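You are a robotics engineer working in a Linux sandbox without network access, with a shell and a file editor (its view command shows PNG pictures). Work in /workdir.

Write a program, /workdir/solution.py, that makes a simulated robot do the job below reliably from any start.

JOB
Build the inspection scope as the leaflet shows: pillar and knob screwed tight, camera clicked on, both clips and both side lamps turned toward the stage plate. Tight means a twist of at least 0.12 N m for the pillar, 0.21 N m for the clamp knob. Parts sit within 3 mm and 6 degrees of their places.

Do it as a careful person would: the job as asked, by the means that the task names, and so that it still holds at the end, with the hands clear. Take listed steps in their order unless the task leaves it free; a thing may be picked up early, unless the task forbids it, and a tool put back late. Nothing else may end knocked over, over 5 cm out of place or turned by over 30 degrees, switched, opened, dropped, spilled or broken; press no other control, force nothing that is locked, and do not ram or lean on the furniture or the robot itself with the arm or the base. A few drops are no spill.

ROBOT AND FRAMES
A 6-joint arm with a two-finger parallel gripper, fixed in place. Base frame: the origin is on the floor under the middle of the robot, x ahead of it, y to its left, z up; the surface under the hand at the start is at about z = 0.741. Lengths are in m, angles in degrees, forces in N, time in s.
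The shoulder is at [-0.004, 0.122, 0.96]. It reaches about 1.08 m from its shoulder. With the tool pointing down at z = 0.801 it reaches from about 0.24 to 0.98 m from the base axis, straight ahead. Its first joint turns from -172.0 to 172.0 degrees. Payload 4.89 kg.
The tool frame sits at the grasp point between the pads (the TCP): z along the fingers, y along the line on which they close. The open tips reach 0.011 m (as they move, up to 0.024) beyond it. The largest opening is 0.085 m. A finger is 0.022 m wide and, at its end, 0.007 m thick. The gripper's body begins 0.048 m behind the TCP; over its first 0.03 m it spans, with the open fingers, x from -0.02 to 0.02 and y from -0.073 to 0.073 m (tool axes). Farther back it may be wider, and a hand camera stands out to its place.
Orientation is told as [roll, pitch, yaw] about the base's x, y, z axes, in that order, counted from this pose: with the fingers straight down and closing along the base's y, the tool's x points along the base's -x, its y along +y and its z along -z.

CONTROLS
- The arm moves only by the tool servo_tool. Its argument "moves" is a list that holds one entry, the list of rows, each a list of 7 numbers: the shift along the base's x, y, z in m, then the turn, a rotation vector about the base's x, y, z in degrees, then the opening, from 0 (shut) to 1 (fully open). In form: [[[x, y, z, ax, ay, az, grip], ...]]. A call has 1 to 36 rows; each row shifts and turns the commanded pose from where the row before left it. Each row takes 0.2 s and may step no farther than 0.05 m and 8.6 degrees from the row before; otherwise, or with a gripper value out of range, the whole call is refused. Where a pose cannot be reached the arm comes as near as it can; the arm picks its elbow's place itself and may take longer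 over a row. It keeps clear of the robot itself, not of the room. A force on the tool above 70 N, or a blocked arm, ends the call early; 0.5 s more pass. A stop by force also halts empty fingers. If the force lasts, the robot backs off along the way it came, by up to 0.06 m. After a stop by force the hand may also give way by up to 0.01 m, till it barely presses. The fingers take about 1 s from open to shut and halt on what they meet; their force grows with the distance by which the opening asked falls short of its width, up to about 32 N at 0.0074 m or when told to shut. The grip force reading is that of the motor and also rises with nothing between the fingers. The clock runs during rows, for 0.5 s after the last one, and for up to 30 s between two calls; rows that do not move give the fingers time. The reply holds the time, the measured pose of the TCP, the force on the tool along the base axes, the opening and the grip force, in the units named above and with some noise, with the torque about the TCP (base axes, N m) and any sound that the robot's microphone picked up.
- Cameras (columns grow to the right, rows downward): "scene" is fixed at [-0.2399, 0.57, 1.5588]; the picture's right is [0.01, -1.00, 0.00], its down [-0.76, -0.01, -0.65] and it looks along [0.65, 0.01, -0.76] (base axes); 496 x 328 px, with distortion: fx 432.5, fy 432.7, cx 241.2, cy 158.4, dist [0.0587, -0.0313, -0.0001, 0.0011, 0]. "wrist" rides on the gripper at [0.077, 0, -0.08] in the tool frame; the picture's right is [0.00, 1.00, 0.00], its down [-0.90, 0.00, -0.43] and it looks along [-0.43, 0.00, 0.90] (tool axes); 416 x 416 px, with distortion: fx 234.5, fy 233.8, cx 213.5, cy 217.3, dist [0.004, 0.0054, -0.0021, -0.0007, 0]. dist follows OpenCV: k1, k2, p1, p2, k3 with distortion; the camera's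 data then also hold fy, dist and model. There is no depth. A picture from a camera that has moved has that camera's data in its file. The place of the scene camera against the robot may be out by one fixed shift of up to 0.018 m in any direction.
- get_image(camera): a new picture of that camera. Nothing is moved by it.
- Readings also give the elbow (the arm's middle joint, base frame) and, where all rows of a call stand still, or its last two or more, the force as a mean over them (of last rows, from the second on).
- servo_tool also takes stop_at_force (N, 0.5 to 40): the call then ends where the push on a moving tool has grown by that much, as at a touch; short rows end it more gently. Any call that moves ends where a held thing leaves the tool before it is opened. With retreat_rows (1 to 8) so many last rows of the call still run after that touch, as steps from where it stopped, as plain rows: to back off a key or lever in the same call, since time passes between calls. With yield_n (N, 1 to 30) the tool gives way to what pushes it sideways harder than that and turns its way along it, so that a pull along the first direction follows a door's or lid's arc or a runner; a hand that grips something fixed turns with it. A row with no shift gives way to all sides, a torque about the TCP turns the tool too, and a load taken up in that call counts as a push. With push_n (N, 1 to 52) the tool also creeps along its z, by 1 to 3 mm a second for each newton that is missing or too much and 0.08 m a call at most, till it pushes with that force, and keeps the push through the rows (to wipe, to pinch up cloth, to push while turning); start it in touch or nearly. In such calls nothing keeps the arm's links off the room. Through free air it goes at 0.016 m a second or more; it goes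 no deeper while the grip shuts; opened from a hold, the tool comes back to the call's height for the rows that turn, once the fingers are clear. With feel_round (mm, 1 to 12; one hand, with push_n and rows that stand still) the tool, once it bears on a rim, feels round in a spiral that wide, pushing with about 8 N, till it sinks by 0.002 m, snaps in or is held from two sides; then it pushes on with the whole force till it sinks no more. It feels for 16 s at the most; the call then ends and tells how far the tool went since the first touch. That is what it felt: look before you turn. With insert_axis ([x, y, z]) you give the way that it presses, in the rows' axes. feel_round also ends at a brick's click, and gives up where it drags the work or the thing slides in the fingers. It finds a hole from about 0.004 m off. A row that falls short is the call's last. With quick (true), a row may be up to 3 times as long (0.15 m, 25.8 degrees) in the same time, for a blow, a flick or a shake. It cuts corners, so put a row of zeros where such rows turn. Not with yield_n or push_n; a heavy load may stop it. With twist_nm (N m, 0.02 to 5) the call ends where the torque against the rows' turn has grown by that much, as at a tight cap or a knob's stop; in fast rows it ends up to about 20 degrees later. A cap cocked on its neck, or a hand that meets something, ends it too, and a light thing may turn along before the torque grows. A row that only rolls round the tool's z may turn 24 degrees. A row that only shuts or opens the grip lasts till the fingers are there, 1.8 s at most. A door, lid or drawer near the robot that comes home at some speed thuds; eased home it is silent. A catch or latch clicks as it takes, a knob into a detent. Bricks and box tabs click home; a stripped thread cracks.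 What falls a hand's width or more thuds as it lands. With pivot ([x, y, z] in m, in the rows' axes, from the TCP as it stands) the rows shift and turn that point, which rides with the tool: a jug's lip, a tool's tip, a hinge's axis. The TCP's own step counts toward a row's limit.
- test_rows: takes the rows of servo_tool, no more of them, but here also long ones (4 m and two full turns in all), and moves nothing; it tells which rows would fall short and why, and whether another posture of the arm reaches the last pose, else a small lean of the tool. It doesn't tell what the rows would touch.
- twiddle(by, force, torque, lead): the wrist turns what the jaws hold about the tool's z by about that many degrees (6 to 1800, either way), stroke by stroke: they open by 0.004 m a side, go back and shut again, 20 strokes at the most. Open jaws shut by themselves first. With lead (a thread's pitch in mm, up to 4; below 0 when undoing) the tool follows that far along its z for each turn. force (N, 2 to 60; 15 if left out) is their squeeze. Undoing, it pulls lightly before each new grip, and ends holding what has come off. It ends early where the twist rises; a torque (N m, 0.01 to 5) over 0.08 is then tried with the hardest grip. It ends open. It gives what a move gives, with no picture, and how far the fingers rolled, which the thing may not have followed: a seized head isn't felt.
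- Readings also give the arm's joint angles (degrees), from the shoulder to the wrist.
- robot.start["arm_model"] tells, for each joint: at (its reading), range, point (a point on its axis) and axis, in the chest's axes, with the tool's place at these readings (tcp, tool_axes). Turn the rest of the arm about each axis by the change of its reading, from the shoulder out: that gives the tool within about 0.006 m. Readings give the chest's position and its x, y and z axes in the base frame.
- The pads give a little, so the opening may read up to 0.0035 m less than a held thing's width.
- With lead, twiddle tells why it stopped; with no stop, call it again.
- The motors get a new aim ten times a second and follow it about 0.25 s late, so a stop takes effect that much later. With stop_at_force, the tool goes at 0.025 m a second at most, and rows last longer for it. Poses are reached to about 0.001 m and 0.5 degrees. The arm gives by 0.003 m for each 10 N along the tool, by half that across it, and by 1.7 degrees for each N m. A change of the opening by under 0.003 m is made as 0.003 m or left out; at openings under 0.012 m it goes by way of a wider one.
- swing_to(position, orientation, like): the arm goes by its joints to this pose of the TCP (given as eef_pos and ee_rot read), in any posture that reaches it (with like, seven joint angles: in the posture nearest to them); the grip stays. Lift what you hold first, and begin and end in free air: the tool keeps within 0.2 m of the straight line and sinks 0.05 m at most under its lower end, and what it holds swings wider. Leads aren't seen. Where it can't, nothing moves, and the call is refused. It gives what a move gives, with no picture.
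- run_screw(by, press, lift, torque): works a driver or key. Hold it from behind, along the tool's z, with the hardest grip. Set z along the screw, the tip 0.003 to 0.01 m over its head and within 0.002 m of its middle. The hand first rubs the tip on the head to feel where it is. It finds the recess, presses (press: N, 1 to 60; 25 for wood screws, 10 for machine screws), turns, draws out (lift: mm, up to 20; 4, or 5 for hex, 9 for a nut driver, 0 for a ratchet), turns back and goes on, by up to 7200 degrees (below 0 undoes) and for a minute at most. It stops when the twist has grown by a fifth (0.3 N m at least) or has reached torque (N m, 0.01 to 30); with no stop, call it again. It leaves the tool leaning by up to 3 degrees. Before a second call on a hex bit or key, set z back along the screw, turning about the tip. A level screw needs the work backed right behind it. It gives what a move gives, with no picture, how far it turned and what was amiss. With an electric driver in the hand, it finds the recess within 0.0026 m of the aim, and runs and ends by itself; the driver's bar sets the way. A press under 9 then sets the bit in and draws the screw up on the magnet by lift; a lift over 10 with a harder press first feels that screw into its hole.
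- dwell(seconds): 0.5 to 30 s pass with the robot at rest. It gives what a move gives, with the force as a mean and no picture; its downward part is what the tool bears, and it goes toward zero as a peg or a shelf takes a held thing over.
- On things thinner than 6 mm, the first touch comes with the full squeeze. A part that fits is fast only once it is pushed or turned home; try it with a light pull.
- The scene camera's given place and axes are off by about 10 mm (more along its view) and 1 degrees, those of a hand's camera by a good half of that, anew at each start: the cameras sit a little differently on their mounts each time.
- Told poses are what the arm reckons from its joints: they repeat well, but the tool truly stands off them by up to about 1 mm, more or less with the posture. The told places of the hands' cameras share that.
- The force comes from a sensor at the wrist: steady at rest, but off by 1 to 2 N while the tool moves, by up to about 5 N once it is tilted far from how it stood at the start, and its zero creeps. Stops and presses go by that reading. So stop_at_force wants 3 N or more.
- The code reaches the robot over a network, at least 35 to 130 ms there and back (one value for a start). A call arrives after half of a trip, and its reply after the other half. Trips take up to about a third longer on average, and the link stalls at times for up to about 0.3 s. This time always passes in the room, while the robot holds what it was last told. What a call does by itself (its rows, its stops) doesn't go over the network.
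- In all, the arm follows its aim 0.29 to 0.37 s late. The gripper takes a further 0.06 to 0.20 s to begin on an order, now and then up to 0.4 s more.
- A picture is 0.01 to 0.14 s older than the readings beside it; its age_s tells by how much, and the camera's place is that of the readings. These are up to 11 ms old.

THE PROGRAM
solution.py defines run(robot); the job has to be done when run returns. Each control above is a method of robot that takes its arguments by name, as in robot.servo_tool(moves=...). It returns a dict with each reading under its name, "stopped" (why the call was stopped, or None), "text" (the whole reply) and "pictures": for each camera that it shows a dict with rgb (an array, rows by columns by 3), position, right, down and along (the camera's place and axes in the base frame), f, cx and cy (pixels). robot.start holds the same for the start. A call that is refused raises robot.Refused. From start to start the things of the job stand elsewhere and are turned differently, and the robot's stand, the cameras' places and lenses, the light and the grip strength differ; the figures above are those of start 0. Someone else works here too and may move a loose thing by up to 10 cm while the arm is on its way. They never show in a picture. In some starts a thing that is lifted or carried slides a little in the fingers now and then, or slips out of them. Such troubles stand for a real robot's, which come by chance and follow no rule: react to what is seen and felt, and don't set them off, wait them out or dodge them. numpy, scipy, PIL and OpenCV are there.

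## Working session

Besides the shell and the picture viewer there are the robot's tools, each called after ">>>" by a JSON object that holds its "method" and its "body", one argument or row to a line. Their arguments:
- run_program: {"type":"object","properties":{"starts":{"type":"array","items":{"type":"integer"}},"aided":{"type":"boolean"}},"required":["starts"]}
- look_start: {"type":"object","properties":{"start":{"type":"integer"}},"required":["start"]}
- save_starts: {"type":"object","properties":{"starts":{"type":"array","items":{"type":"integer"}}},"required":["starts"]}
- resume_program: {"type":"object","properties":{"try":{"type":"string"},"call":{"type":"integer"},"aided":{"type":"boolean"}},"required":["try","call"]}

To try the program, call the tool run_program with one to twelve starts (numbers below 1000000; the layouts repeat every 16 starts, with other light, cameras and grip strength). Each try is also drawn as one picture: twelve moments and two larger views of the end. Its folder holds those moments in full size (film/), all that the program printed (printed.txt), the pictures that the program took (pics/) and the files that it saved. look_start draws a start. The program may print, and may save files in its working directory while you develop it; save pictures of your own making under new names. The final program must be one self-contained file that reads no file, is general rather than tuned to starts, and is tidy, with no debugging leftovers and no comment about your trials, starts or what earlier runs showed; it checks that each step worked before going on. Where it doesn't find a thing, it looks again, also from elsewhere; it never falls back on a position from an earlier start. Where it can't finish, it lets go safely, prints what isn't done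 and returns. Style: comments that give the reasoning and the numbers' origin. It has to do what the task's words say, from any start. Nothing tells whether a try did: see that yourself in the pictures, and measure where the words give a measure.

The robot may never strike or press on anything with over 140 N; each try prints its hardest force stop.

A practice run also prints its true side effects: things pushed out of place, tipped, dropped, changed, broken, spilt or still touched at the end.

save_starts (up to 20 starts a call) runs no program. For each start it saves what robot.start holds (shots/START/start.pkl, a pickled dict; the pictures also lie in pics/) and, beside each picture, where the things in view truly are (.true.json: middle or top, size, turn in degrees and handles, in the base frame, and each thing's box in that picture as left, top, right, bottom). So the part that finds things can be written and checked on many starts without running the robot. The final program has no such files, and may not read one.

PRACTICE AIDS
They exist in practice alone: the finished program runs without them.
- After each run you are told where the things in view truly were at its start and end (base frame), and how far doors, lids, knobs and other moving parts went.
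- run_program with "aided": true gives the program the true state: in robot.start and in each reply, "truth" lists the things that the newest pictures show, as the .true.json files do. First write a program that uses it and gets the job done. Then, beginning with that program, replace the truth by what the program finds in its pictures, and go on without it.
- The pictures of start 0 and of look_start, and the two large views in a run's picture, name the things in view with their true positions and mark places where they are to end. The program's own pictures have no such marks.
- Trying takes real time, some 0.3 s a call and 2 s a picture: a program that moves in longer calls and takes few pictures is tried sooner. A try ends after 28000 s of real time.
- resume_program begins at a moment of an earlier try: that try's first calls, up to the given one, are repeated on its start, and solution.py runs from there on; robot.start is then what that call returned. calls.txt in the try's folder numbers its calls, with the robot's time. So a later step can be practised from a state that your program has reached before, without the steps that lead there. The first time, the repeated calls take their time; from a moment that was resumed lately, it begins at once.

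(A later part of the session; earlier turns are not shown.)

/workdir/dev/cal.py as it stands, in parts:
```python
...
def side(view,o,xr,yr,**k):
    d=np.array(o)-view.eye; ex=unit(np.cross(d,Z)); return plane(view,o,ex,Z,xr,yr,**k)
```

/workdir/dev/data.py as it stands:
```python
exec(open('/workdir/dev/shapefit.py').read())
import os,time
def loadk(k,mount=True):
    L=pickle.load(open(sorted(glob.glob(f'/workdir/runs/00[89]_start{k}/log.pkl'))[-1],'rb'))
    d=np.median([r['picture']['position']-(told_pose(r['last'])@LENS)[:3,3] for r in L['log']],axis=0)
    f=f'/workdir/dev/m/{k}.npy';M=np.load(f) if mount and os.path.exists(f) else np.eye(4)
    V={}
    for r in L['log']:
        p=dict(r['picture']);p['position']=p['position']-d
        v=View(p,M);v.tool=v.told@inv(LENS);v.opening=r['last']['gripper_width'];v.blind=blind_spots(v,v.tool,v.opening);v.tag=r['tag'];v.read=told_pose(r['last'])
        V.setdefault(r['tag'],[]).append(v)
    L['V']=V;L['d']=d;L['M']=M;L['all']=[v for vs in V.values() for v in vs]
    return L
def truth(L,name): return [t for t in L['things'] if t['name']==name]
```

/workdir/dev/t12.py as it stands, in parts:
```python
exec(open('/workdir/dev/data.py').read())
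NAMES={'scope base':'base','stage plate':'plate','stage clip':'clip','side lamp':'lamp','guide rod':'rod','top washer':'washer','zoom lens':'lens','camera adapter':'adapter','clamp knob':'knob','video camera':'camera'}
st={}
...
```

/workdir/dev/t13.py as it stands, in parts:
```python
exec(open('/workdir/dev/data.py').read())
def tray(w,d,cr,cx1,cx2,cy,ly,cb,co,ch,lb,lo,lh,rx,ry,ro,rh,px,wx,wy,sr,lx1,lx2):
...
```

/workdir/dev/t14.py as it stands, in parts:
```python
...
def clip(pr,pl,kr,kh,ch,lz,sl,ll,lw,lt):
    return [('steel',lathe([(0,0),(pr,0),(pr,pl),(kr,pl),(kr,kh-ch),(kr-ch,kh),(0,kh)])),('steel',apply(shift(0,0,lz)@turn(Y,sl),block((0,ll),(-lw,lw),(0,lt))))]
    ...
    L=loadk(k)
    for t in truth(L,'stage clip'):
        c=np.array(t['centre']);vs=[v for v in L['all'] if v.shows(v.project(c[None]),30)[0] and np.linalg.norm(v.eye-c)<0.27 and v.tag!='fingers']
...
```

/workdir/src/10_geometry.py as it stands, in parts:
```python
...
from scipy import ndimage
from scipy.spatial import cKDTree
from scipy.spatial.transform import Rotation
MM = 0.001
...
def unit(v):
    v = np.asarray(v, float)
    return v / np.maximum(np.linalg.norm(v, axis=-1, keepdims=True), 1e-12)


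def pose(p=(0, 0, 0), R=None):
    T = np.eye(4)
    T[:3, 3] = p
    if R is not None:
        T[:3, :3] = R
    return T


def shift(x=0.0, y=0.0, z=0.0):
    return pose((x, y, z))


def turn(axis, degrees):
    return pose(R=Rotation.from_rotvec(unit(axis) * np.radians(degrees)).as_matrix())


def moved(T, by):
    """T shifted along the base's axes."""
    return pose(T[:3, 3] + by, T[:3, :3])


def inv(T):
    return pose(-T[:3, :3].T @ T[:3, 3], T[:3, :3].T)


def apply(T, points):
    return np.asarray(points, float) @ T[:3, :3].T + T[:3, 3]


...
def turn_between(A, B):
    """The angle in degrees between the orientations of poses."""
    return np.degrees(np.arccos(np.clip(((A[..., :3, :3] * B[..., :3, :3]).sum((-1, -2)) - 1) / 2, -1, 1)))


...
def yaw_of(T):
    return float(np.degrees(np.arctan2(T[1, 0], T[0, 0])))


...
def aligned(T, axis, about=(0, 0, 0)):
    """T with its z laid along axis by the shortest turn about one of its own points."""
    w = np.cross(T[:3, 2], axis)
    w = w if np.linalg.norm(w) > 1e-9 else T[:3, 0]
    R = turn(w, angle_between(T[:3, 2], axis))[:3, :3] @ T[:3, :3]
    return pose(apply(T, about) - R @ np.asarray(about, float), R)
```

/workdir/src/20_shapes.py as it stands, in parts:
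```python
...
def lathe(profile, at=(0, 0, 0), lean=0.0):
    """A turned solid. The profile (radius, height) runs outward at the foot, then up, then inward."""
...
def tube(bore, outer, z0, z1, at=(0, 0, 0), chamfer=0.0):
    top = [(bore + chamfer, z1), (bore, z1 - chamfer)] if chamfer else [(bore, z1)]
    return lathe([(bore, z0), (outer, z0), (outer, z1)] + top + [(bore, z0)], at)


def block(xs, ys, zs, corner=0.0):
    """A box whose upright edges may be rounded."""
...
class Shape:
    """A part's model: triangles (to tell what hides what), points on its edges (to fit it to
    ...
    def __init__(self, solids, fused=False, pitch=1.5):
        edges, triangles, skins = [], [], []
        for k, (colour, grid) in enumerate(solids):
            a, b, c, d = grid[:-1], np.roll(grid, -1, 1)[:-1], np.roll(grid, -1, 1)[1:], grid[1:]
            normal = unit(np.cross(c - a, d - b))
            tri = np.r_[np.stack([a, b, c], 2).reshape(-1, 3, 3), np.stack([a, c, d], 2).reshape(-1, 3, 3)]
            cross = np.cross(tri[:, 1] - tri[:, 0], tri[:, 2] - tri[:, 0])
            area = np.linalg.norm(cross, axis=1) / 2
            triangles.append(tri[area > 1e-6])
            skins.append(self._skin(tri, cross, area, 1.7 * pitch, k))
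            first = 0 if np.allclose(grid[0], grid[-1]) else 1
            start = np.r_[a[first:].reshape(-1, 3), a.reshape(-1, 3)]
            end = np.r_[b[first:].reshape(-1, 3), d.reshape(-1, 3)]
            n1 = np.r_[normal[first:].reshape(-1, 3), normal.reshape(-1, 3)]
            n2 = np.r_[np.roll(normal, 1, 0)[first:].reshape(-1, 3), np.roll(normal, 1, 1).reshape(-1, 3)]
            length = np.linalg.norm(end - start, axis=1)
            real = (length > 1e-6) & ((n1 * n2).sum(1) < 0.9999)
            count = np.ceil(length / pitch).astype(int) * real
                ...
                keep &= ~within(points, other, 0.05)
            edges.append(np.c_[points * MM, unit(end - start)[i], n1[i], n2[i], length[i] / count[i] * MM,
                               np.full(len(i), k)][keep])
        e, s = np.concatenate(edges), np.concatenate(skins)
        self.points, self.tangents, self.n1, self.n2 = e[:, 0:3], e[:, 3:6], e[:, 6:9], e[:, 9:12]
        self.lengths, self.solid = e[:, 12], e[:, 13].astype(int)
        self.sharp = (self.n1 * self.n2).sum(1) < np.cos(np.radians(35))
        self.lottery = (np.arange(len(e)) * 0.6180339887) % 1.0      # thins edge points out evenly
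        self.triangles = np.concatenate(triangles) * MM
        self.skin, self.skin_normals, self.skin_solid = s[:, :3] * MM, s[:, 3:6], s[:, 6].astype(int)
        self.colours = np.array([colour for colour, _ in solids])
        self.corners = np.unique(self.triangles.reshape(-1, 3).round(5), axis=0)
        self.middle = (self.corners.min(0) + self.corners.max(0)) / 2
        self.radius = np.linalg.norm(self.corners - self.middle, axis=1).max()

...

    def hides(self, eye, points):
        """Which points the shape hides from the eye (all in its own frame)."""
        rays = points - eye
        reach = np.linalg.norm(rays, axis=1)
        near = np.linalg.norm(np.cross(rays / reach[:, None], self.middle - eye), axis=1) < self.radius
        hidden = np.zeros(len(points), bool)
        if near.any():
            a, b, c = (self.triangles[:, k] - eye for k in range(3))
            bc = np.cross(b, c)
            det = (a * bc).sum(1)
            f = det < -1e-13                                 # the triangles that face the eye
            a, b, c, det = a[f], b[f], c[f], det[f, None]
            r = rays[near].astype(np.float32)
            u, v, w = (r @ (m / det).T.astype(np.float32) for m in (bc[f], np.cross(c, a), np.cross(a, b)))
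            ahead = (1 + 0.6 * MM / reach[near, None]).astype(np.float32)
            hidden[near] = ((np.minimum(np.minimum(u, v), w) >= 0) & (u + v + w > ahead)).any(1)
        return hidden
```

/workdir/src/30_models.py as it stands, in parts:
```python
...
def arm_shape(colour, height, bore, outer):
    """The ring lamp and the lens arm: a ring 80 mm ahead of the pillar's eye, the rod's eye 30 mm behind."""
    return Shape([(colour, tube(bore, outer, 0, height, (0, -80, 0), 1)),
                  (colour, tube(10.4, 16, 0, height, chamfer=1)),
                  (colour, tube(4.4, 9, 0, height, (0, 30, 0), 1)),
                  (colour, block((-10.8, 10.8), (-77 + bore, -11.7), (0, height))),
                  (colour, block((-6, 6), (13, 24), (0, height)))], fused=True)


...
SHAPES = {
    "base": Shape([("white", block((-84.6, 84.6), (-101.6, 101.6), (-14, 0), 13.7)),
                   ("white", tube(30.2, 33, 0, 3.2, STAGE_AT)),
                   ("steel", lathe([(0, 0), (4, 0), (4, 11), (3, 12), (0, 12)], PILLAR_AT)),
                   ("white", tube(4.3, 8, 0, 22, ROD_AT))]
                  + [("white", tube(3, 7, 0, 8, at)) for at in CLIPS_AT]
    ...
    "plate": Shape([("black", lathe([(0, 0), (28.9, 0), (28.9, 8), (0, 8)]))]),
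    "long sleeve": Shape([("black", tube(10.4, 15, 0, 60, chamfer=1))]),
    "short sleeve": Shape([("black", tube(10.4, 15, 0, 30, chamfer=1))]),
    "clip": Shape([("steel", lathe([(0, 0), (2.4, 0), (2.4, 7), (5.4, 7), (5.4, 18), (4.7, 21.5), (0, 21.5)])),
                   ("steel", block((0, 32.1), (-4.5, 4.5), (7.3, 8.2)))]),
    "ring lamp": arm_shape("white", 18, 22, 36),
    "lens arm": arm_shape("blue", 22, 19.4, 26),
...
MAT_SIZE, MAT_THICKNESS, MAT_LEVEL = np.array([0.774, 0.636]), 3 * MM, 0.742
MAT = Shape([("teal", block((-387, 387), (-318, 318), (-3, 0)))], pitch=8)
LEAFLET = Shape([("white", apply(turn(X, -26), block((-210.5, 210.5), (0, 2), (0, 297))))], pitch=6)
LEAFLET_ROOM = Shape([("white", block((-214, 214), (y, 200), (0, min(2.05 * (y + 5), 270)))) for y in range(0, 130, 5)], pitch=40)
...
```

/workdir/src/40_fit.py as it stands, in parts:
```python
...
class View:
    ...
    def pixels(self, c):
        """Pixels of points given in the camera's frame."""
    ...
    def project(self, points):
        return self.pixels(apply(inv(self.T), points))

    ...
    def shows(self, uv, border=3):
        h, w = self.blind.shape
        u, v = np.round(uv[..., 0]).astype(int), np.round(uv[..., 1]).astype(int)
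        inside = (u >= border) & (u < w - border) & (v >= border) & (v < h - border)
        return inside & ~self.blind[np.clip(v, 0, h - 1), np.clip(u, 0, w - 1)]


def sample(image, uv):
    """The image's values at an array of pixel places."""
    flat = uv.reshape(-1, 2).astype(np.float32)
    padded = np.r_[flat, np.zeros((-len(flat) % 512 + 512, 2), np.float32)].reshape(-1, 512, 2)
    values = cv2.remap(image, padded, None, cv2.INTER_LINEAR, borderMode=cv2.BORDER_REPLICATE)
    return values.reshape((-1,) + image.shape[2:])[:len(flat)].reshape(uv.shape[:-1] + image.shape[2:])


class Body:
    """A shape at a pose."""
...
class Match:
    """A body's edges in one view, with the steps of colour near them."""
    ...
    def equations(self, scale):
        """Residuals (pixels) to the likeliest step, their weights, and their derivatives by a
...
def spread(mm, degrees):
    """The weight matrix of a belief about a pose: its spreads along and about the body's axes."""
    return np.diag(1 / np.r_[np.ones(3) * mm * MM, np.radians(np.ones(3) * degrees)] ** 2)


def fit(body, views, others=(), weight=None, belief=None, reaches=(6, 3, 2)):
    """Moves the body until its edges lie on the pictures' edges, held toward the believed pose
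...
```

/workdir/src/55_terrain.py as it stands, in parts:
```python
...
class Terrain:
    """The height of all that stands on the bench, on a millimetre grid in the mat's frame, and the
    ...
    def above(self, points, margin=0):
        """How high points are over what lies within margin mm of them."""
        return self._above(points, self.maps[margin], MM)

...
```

View /workdir/v/a.png

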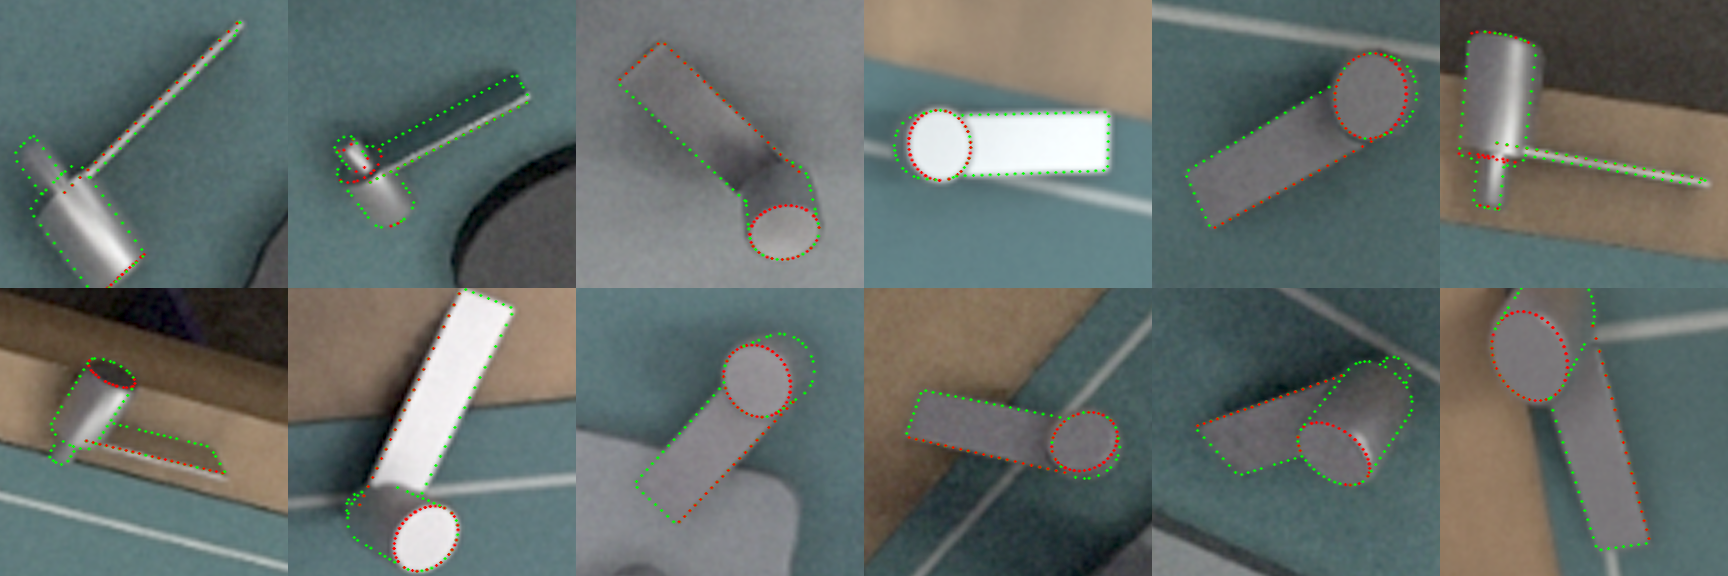

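```bash
cd /workdir; python - <<'E'
s=open('src/30_models.py').read()
a=s.index('    "clip": Shape(');b=s.index('    "ring lamp"')
s=s[:a]+'''    "clip": Shape([("steel", lathe([(0, 0), (2.3, 0), (2.3, 7.3), (5.5, 7.3), (5.5, 19.5), (4.8, 21.8), (0, 21.8)])),
                   ("steel", block((0, 32.1), (-4.5, 4.5), (7.4, 8.3)))]),
'''+s[b:]
s=s.replace('''LEAFLET = Shape(''','''TRAY = Shape([("tray", block((-121.8, 121.8), (-134.9, 134.9), (-5, 0), 6)), ("tray", tube(4.3, 7.4, 0, 22.4, (24, 100.4, 0)))]
             + [("tray", tube(2.7, 6, 0, 9, (x, -109, 0))) for x in (-98, -24)]
             + [("tray", tube(4.2, 7.4, 0, 14, (x, -49, 0))) for x in (-98, -24)])
ON_TRAY = {"pillar": (87.7, 100.4, 0), "rod": (24, 100.4, 0), "washer": (88, -109, 7)}      # the kit's own places
LEAFLET = Shape(''')
open('src/30_models.py','w').write(s)
s=open('src/20_shapes.py').read()
s=s.replace('''            triangles.append(tri[area > 1e-6])
''','''            triangles.append(tri[area > 1e-6])
''').replace('''        self.triangles = np.concatenate(triangles) * MM
''','''        self.triangles = np.concatenate(triangles) * MM
        self.triangle_solid = np.repeat(np.arange(len(solids)), [len(t) for t in triangles])
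        volumes = np.linalg.det(self.triangles)
        self.mass_centre = volumes @ self.triangles.sum(1) / 4 / volumes.sum()
''').replace('''    def hides(self, eye, points):
        """Which points the shape''','''    def resting(self, down):
        """The pose in which it comes to rest on the level z = 0 when put down with this side."""
        faces, down = ConvexHull(self.corners).equations, unit(down)
        depth = -(faces[:, :3] @ self.mass_centre + faces[:, 3])
        for _ in range(8):                                   # it tips onto the face under its centre of mass
            down = faces[np.argmax(faces[:, :3] @ down / depth), :3]
        T = inv(aligned(np.eye(4), -down))
        return moved(T, -np.r_[apply(T, self.middle)[:2], apply(T, self.corners)[:, 2].min()])

    def hides(self, eye, points):
        """Which points the shape''')
open('src/20_shapes.py','w').write(s)
s=open('src/10_geometry.py').read()
s=s.replace("import cKDTree","import ConvexHull, cKDTree")
open('src/10_geometry.py','w').write(s)
E
cat > src/45_find.py <<'E'


# ---------------------------------------------------------------- finding things

def ramp(x, zero, one):
    return np.clip((x - zero) / (one - zero), 0, 1)


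def tints(rgb):
    """Log brightness, log green/red and log blue/green. Light and colour cast only add to these."""
    r, g, b = cv2.split(cv2.GaussianBlur(rgb.astype(np.float32), (0, 0), 0.9) + 4)
    return np.dstack([np.log((r + g + b) / 3), np.log(g / r), np.log(b / g)])


def mat_tint(views):
    """The tints of the mat, the only large teal thing, as one camera shows them."""
    t = np.concatenate([tints(v.rgb)[~v.blind] for v in views])
    return np.median(t[(t[:, 1] > 0.15) & (np.abs(t[:, 2]) < 0.22)], axis=0)


def paint(view, mat):
    """Gives the view a map for each colour, from 0 to 1. The numbers are tints measured against the mat's."""
    light, a, c = cv2.split(tints(view.rgb) - mat.astype(np.float32))

    def near(a0, c0, inner, outer):
        return ramp(np.hypot(a - a0, c - c0), outer, inner)

    around = tints(cv2.medianBlur(view.rgb, 41)) - mat
    odd = np.maximum(ramp(np.abs(light - around[..., 0]), 0.06, 0.2),
                     ramp(np.hypot(a - around[..., 1], c - around[..., 2]), 0.02, 0.06))
    view.colours = {
        "teal": near(0, 0, 0.07, 0.14),
        "wood": near(-0.6, -0.32, 0.08, 0.16),
        "tray": near(-0.31, 0, 0.03, 0.06) * ramp(light, -0.6, -0.3),
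        "white": near(-0.36, -0.06, 0.04, 0.08) * ramp(light, -0.1, 0.25),
        "black": near(-0.3, 0, 0.15, 0.3) * ramp(light, -0.2, -0.5),
        "blue": ramp(c, 0.1, 0.2),
        "brass": ramp(c, -0.45, -0.65) * ramp(a, -1.1, -0.9),
        "red": ramp(a, -0.75, -0.95) * ramp(c, -0.5, -0.35),
        "steel": odd * near(-0.33, -0.04, 0.2, 0.4),      # a mirror: greyish, and unlike what is around it
    }
    view.colours = {name: m.astype(np.float32) for name, m in view.colours.items()}
    return view


def silhouette(view, body, first_solid=0):
    """The pixels that a body covers, from one of its solids on."""
    mask = np.zeros(view.blind.shape, np.uint8)
    c = apply(inv(view.T) @ body.T, body.shape.triangles[body.shape.triangle_solid >= first_solid])
    c = c[(c[:, :, 2].min(1) > 0.02) & (np.linalg.det(c) < 0)]
    for corners in np.round(view.pixels(c) * 8).astype(np.int32):
        cv2.fillConvexPoly(mask, corners, 1, shift=3)
    return mask


def find_rectangle(views, inside, outside, size, around, reach, pitch, yaws):
    """The level rectangle that holds the most of one colour and the least of the others, within
    reach of a pose and at its height."""
    steps = np.arange(-reach, reach, pitch)
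    grid = apply(around, np.stack([*np.meshgrid(steps, steps), np.zeros((len(steps),) * 2)], -1))
    votes, count = 0.0, 0.3
    for view in views:
        c = apply(inv(view.T), grid)
        uv = view.pixels(c)
        seen = view.shows(uv) & (c[..., 2] > 0.05)
        votes += seen * sample(view.colours[inside] - sum(view.colours[name] for name in outside), uv)
        count += seen
    votes, found = (votes / count).astype(np.float32), []
    for yaw in yaws:
        M = cv2.getRotationMatrix2D((reach / pitch,) * 2, float(yaw), 1)
        box = tuple(int(n) | 1 for n in np.asarray(size) / pitch)
        _, best, _, at = cv2.minMaxLoc(cv2.blur(cv2.warpAffine(votes, M, votes.shape), box))
        found.append((best, yaw, *(cv2.invertAffineTransform(M) @ (*at, 1) * pitch - reach)))
    best, yaw, x, y = max(found)
    return around @ shift(x, y) @ turn(Z, yaw), best


def showing(body, views, most=4):
    """The nearest views that show most of a body."""
    points = apply(body.T, body.shape.skin[::max(1, len(body.shape.skin) // 30)])
    ranked = []
    for view in views:
        share = view.shows(view.project(points)).mean() * (apply(inv(view.T), body.middle)[2] > 0.03)
        if share > 0.4:
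            ranked.append((np.linalg.norm(view.eye - body.middle) / share, len(ranked), view))
    return [view for _, _, view in sorted(ranked)[:most]]


def likeness(body, views, others=()):
    """How well views bear a body out, from 0 to 1: its edges must be there, running the right way,
    and its faces must have its colours."""
    s, edges, colours = body.shape, [np.zeros(0)], [np.zeros(0)]
    pick = np.arange(0, len(s.skin), max(1, len(s.skin) // 120))
    for view in views:
        m = Match(view, body, others, 2)
        residuals, weights = m.equations(1.3)[:2]
        at, n = m.e.uv + m.e.normal * residuals[:, None], m.e.normal
        across, along = (((sample(view.smooth, at + d) - sample(view.smooth, at - d)) ** 2).sum(1)
                         for d in (n * 0.8, n[:, ::-1] * (0.8, -0.8)))
        edges.append(weights * across / (across + 2 * along + 1e-3))
        eye, points = apply(inv(body.T), view.eye), apply(body.T, s.skin[pick])
        uv = view.project(points)
        seen = ((unit(eye - s.skin[pick]) * s.skin_normals[pick]).sum(1) > 0.3) & view.shows(uv)
        seen[seen] = ~s.hides(eye, s.skin[pick[seen]])
        for other in others:
            seen[seen] = ~other.hides(view.eye, points[seen])
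        names = s.colours[s.skin_solid[pick]]
        colours += [sample(view.colours[name], uv[seen & (names == name)]) for name in set(s.colours)]
    edges, colours = np.concatenate(edges), np.concatenate(colours)
    return float(edges.sum() / (len(edges) + 5) * (0.3 + 0.7 * ramp(colours.sum() / (len(colours) + 1), 0, 0.55)))


def neighbours(body, bodies, reach=0.12):
    return [b for b in bodies if b is not body and b.shape is not MAT
            and np.linalg.norm(b.middle - body.middle) < b.shape.radius + body.shape.radius + reach]


class Finder:
    """Searches a stretch of the bench in a set of views. Colours, looked up at several heights, give
    the likely places of a shape in each of its resting poses; its edges then decide between them."""
    PITCH = 3 * MM
    HEIGHTS = np.array([0, 6, 12, 20, 30, 45, 65, 90, 120]) * MM

    def __init__(self, views, mat, middle=(0, -0.04), half=(0.51, 0.34)):
        self.views, self.mat = views, mat
        xs, ys = (np.arange(m - h, m + h, self.PITCH) for m, h in zip(middle, half))
        self.grid = np.stack([*np.meshgrid(xs, ys), np.zeros((len(ys), len(xs)))], -1)
        self.free = [v.shows(np.moveaxis(np.indices(v.blind.shape)[::-1], 0, -1)).astype(np.float32) for v in views]
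        self.known, self.places = [], {}

    def explain(self, body):
        """Takes a known body's pixels out of the evidence. Things may lie on the slab of the base or the tray."""
        self.known.append(body)
        for view, free in zip(self.views, self.free):
            mask = silhouette(view, body, int(body.name in ("base", "tray")))
            free[cv2.dilate(mask, np.ones((3, 3), np.uint8)) > 0] = 0

    def evidence(self, colour, level):
        if level not in self.places:
            c = [apply(inv(v.T) @ self.mat, self.grid + Z * self.HEIGHTS[level]) for v in self.views]
            self.places[level] = [(v.pixels(p).astype(np.float32), (p[..., 2] > 0.05) * 0.1 / (p * p).sum(-1))
                                  for v, p in zip(self.views, c)]
        total, count = 0.0, 0.25
        for view, free, (uv, weight) in zip(self.views, self.free, self.places[level]):
            total += weight * cv2.remap(view.colours[colour] * free, uv, None, cv2.INTER_LINEAR)
            count += weight * cv2.remap(free, uv, None, cv2.INTER_LINEAR)
        return (total / count).astype(np.float32)

    def template(self, shape, rest):
        """(x, y, level, colour, weight): points on the shape count for it, points just beside it against."""
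        skin, normals = apply(rest, shape.skin), shape.skin_normals @ rest[:3, :3].T
        names = shape.colours[shape.skin_solid]
        upper = np.nonzero(normals[:, 2] > -0.3)[0]
        on = upper[np.linspace(0, len(upper) - 1, 36).astype(int)]
        inner = skin[on] - normals[on] * 2 * MM
        near = cKDTree(skin[:, :2])
        low, high = skin.min(0)[:2] - 0.012, skin.max(0)[:2] + 0.012
        beside = np.stack(np.meshgrid(*(np.arange(a, b, 2 * MM) for a, b in zip(low, high))), -1).reshape(-1, 2)
        distance, nearest = near.query(beside)
        ring = np.nonzero((distance > 6 * MM) & (distance < 9 * MM))[0]
        ring = ring[np.linspace(0, len(ring) - 1, 24).astype(int)]
        tops = [skin[i, 2].max() for i in near.query_ball_point(skin[nearest[ring], :2], 4 * MM)]
        rows = [(*p, name, 1 / 36) for p, name in zip(inner, names[on])]
        rows += [(*p, z, name, -0.7 / 24) for p, z, name in zip(beside[ring], tops, names[nearest[ring]])]
        return [(x, y, int(np.abs(self.HEIGHTS - z).argmin()), name, w) for x, y, z, name, w in rows]

    def guesses(self, shape, rests, spots):
        """Poses on the mat's level at the likeliest spots, a few for each."""
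        pad, maps, layers, poses = 50, {}, [], []
        rows, columns = self.grid.shape[:2]
        for rest, yaws in rests:
            template = self.template(shape, rest)
            for _, _, level, colour, _ in template:
                if (colour, level) not in maps:
                    maps[colour, level] = np.pad(self.evidence(colour, level), pad)
            for yaw in yaws:
                R, score = turn(Z, yaw), np.zeros((rows, columns), np.float32)
                for x, y, level, colour, weight in template:
                    j, i = np.round(R[:2, :2] @ (x, y) / self.PITCH).astype(int) + pad
                    score += np.float32(weight) * maps[colour, level][i:i + rows, j:j + columns]
                layers.append(score)
                poses.append(R @ rest)
        best, found = functools.reduce(np.maximum, layers), []
        floor = max(0.06, 0.3 * best.max())
        for _ in range(spots):
            i, j = np.unravel_index(best.argmax(), best.shape)
            if best[i, j] < floor:
                break
            window = np.s_[max(i - 3, 0):i + 4, max(j - 3, 0):j + 4]
            peaks, kept = np.array([layer[window].max() for layer in layers]), []
            for k in np.argsort(-peaks):
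                if peaks[k] > 0.6 * peaks.max() and len(kept) < 8 and all(turn_between(poses[k], T) > 35 for T in kept):
                    kept.append(poses[k])
                    place = self.grid[window].reshape(-1, 3)[layers[k][window].argmax()]
                    found.append(self.mat @ moved(poses[k], place))
            best[max(i - 5, 0):i + 6, max(j - 5, 0):j + 6] = 0
        return found

    def find(self, name, shape, rests, floor, spots=4):
        """Bodies that may be this part, the likeliest first, each with its likeness.
        floor: the terrain of what it may lie on."""
        found = []
        for T in self.guesses(shape, rests, spots):
            points = apply(T, shape.skin[::3])
            body = Body(shape, moved(T, -Z * np.percentile(floor.above(points) - (points[:, 2] - points[:, 2].min()), 50)), name)
            views, others = showing(body, self.views), neighbours(body, self.known)
            if views:
                upright = body.T[:3, :3].T                    # the spreads below are along the base's axes
                frame = np.kron(np.eye(2), upright)
                fit(body, views, others, frame @ spread((6, 6, 1.5), (3, 3, 15)) @ frame.T,
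                    reaches=(12, 7, 4, 2) if shape.radius > 0.06 else (5, 3, 2))
                body.likeness = likeness(body, views, others)
                found.append(body)
        return sorted(found, key=lambda b: -b.likeness)
E
cat > dev/t15.py <<'E'
exec(open('/workdir/dev/data.py').read())
NAMES={'scope base':'base','stage plate':'plate','stage clip':'clip','side lamp':'lamp','guide rod':'rod','top washer':'washer','zoom lens':'lens','camera adapter':'adapter','clamp knob':'knob','video camera':'camera'}
ROUND={'pillar','rod','plate','long sleeve','short sleeve','washer','knob','lens','adapter'}
DOWNS={'clip':[(0.25,0,-1),Y,-Y],'lamp':[Y,-Y],'adapter':[-Z,X]}
def rests(n):
    S=SHAPES[n];return [(S.resting(d),[0] if n in ROUND and abs(d[2])==1 else range(0,90 if n=='camera' else 360,10 if S.radius>0.06 else 15)) for d in DOWNS.get(n,[-Z])]
for k in map(int,sys.argv[1:]):
    t0=time.time();L=loadk(k);V=L['V']['survey'];ref=mat_tint(V)
    for v in V: paint(v,ref)
    mat,q=find_rectangle(V,'teal',['wood'],MAT_SIZE,L['mat'],0.48,0.002,np.arange(-3,3.1,.5))
    tr,qt=find_rectangle(V,'tray',['wood','teal'],(.2436,.2698),mat@shift(0,0,.005),0.5,0.003,np.arange(-90,90,1.5))
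    best=[]
    for a in (0,180):
        b=Body(TRAY,tr@turn(Z,a),'tray');fit(b,showing(b,V),weight=spread((5,5,1),(.2,.2,2)),reaches=(5,3,2));best.append((likeness(b,showing(b,V)),a,b))
    tray=max(best)[2]
    leaf=Body(LEAFLET,L['leaf'],'leaflet');ql=fit(leaf,V,weight=spread((30,30,1),(.5,.5,5)),reaches=(14,8,4,2))
    print(k,'mat %.2f'%q,round(yaw_of(mat),1),'tray %.2f'%qt,[round(b[0],2) for b in best],'leaf %.2f'%ql,fmt(inv(L['leaf'])@leaf.T)[[0,1,5]])
    F=Finder(V,mat);F.explain(leaf);F.explain(tray)
    floor=Terrain(mat,[Body(MAT,mat),tray])
    out=[]
    for n in ON_TRAY:
        b=Body(SHAPES[n],tray.T@pose(np.array(ON_TRAY[n])*MM),n);vs=showing(b,V);fit(b,vs,weight=spread(1,1),reaches=(2,));F.explain(b);out.append('%s %.2f'%(n,likeness(b,vs)))
    for n in ['base','camera','lens arm','knob','adapter','ring lamp','lens','long sleeve','plate','short sleeve','lamp','lamp','clip','clip']:
        R=F.find(n,SHAPES[n],rests(n),floor,spots=10 if n=='clip' else 3)
        T=[np.array(t['centre']) for t in L['things'] if NAMES.get(t['name'],t['name'])==n]
        if not R: out.append(n+' NONE');continue
        b=R[0];F.explain(b);e=min([np.linalg.norm(b.middle-c) for c in T],default=0)*1000
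        nxt=[r.likeness for r in R if min([np.linalg.norm(r.middle-c) for c in T+[b.middle]])>0.015]
        out.append('%s %.2f/%.2f%s'%(n,b.likeness,max(nxt,default=0),' ERR%.0f'%e if e>3 else ''))
    print('   ',', '.join(out),'%.0fs'%(time.time()-t0))
E
export OMP_NUM_THREADS=1 OPENBLAS_NUM_THREADS=1; python dev/t15.py 0 1 2 3 4 5 6 7 > v/o1 2>&1 & python dev/t15.py 8 9 10 11 12 13 14 15 > v/o2 2>&1; wait; cat v/o1 v/o2
```

```text
0 mat 0.47 -45.0 tray 0.86 [0.74, 0.58] leaf 0.58 [  4.67 -29.25   1.02]
    pillar 0.48, rod 0.43, washer 0.58, base 0.65/0.24, camera 0.68/0.00, lens arm 0.75/0.15, knob 0.53/0.10, adapter 0.61/0.00, ring lamp 0.16/0.12 ERR196, lens 0.65/0.14, long sleeve 0.74/0.24, plate 0.80/0.15, short sleeve 0.75/0.14, lamp 0.60/0.18, lamp 0.40/0.14, clip 0.52/0.47, clip 0.47/0.37 ERR168 11s
1 mat 0.46 -45.0 tray 0.83 [0.67, 0.51] leaf 0.66 [-15.14   7.82  -0.04]
    pillar 0.48, rod 0.53, washer 0.63, base 0.63/0.24, camera 0.68/0.14, lens arm 0.74/0.14, knob 0.52/0.00, adapter 0.63/0.16, ring lamp 0.16/0.13 ERR150, lens 0.65/0.13, long sleeve 0.53/0.24, plate 0.80/0.09, short sleeve 0.67/0.17, lamp 0.57/0.18, lamp 0.49/0.34, clip 0.45/0.43 ERR247, clip 0.44/0.43 10s
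2 mat 0.48 -45.0 tray 0.88 [0.66, 0.53] leaf 0.84 [-3.67  7.92 -2.  ]
    pillar 0.39, rod 0.37, washer 0.59, base 0.56/0.20, camera 0.74/0.09, lens arm 0.68/0.12, knob 0.45/0.00, adapter 0.33/0.13, ring lamp 0.30/0.08 ERR239, lens 0.60/0.11, long sleeve 0.34/0.23, plate 0.76/0.09, short sleeve 0.61/0.04, lamp 0.59/0.34, lamp 0.53/0.34 ERR3, clip 0.40/0.37 ERR164, clip 0.38/0.37 ERR322 10s
3 mat 0.49 -44.0 tray 0.02 [0.07, 0.07] leaf 0.87 [-12.01  -2.72   1.07]
    pillar 0.08, rod 0.04, washer 0.02, base 0.65/0.23, camera 0.76/0.22, lens arm 0.70/0.13, knob NONE, adapter 0.17/0.16 ERR874, ring lamp 0.11/0.10 ERR160, lens 0.65/0.07, long sleeve 0.10/0.10 ERR444, plate 0.83/0.08, short sleeve 0.07/0.02 ERR118, lamp 0.56/0.33, lamp 0.08/0.08 ERR308, clip 0.46/0.39 ERR488, clip 0.39/0.36 ERR562 10s
4 mat 0.46 -45.0 tray 0.83 [0.7, 0.55] leaf 0.56 [-1.09 17.75 -1.51]
    pillar 0.39, rod 0.39, washer 0.53, base 0.63/0.15, camera 0.71/0.14, lens arm 0.70/0.12, knob 0.55/0.09, adapter 0.58/0.51, ring lamp 0.16/0.11 ERR172, lens 0.64/0.12, long sleeve 0.68/0.39, plate 0.72/0.11, short sleeve 0.72/0.07, lamp 0.59/0.25, lamp 0.54/0.25 ERR4, clip 0.65/0.43, clip 0.44/0.43 11s
5 mat 0.47 -45.0 tray 0.85 [0.72, 0.55] leaf 0.85 [ -8.67 -25.94   0.82]
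    pillar 0.47, rod 0.41, washer 0.56, base 0.65/0.19, camera 0.78/0.14, lens arm 0.69/0.17, knob 0.53/0.00, adapter 0.56/0.07, ring lamp 0.16/0.15 ERR241, lens 0.64/0.23, long sleeve 0.75/0.28, plate 0.74/0.11, short sleeve 0.76/0.08, lamp 0.67/0.47, lamp 0.47/0.36, clip 0.71/0.43, clip 0.43/0.43 11s
6 mat 0.48 -45.0 tray 0.86 [0.72, 0.6] leaf 0.23 [ -7.96 -10.24  -0.57]
    pillar 0.43, rod 0.43, washer 0.60, base 0.62/0.22, camera 0.76/0.09, lens arm 0.70/0.14, knob 0.57/0.10, adapter 0.65/0.23, ring lamp 0.21/0.11 ERR152, lens 0.61/0.15, long sleeve 0.66/0.25, plate 0.76/0.16, short sleeve 0.41/0.14, lamp 0.61/0.41, lamp 0.42/0.37, clip 0.71/0.42, clip 0.45/0.42 10s
7 mat 0.49 -90.0 tray 0.84 [0.72, 0.56] leaf 0.56 [ 9.83 14.25  0.21]
    pillar 0.50, rod 0.53, washer 0.66, base 0.67/0.24, camera 0.75/0.00, lens arm 0.76/0.16, knob 0.63/0.09, adapter 0.55/0.28, ring lamp 0.11/0.10 ERR136, lens 0.66/0.15, long sleeve 0.71/0.22, plate 0.85/0.09, short sleeve 0.75/0.05, lamp 0.64/0.16, lamp 0.58/0.16, clip 0.73/0.41, clip 0.65/0.41 10s
8 mat 0.48 -45.0 tray 0.86 [0.73, 0.58] leaf 0.46 [-9.23 -5.41 -2.46]
    pillar 0.47, rod 0.43, washer 0.57, base 0.66/0.24, camera 0.65/0.20, lens arm 0.77/0.44, knob 0.58/0.00, adapter 0.63/0.14, ring lamp 0.24/0.11 ERR221, lens 0.61/0.11, long sleeve 0.74/0.29, plate 0.82/0.09, short sleeve 0.71/0.06, lamp 0.63/0.40, lamp 0.59/0.40, clip 0.69/0.43, clip 0.45/0.43 11s
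9 mat 0.48 -45.0 tray 0.83 [0.63, 0.51] leaf 0.19 [  1.67 -19.83   2.69]
    pillar 0.41, rod 0.40, washer 0.50, base 0.57/0.19, camera 0.71/0.12, lens arm 0.65/0.14, knob 0.56/0.00, adapter 0.56/0.13, ring lamp 0.27/0.10 ERR181, lens 0.40/0.16 ERR7, long sleeve 0.67/0.22, plate 0.76/0.10, short sleeve 0.66/0.07, lamp 0.39/0.07, lamp 0.36/0.07, clip 0.60/0.39, clip 0.61/0.39 11s
Traceback (most recent call last):
  File "/workdir/dev/t15.py", line 14, in <module>
    b=Body(TRAY,tr@turn(Z,a),'tray');fit(b,showing(b,V),weight=spread((5,5,1),(.2,.2,2)),reaches=(5,3,2));best.append((likeness(b,showing(b,V)),a,b))
                                     ~~~^^^^^^^^^^^^^^^^^^^^^^^^^^^^^^^^^^^^^^^^^^^^^^^^^^^^^^^^^^^^^^^^^
  File "/workdir/src/40_fit.py", line 166, in fit
    found = np.concatenate([m.equations(1.2)[1] for m in matches])
ValueError: need at least one array to concatenate
```

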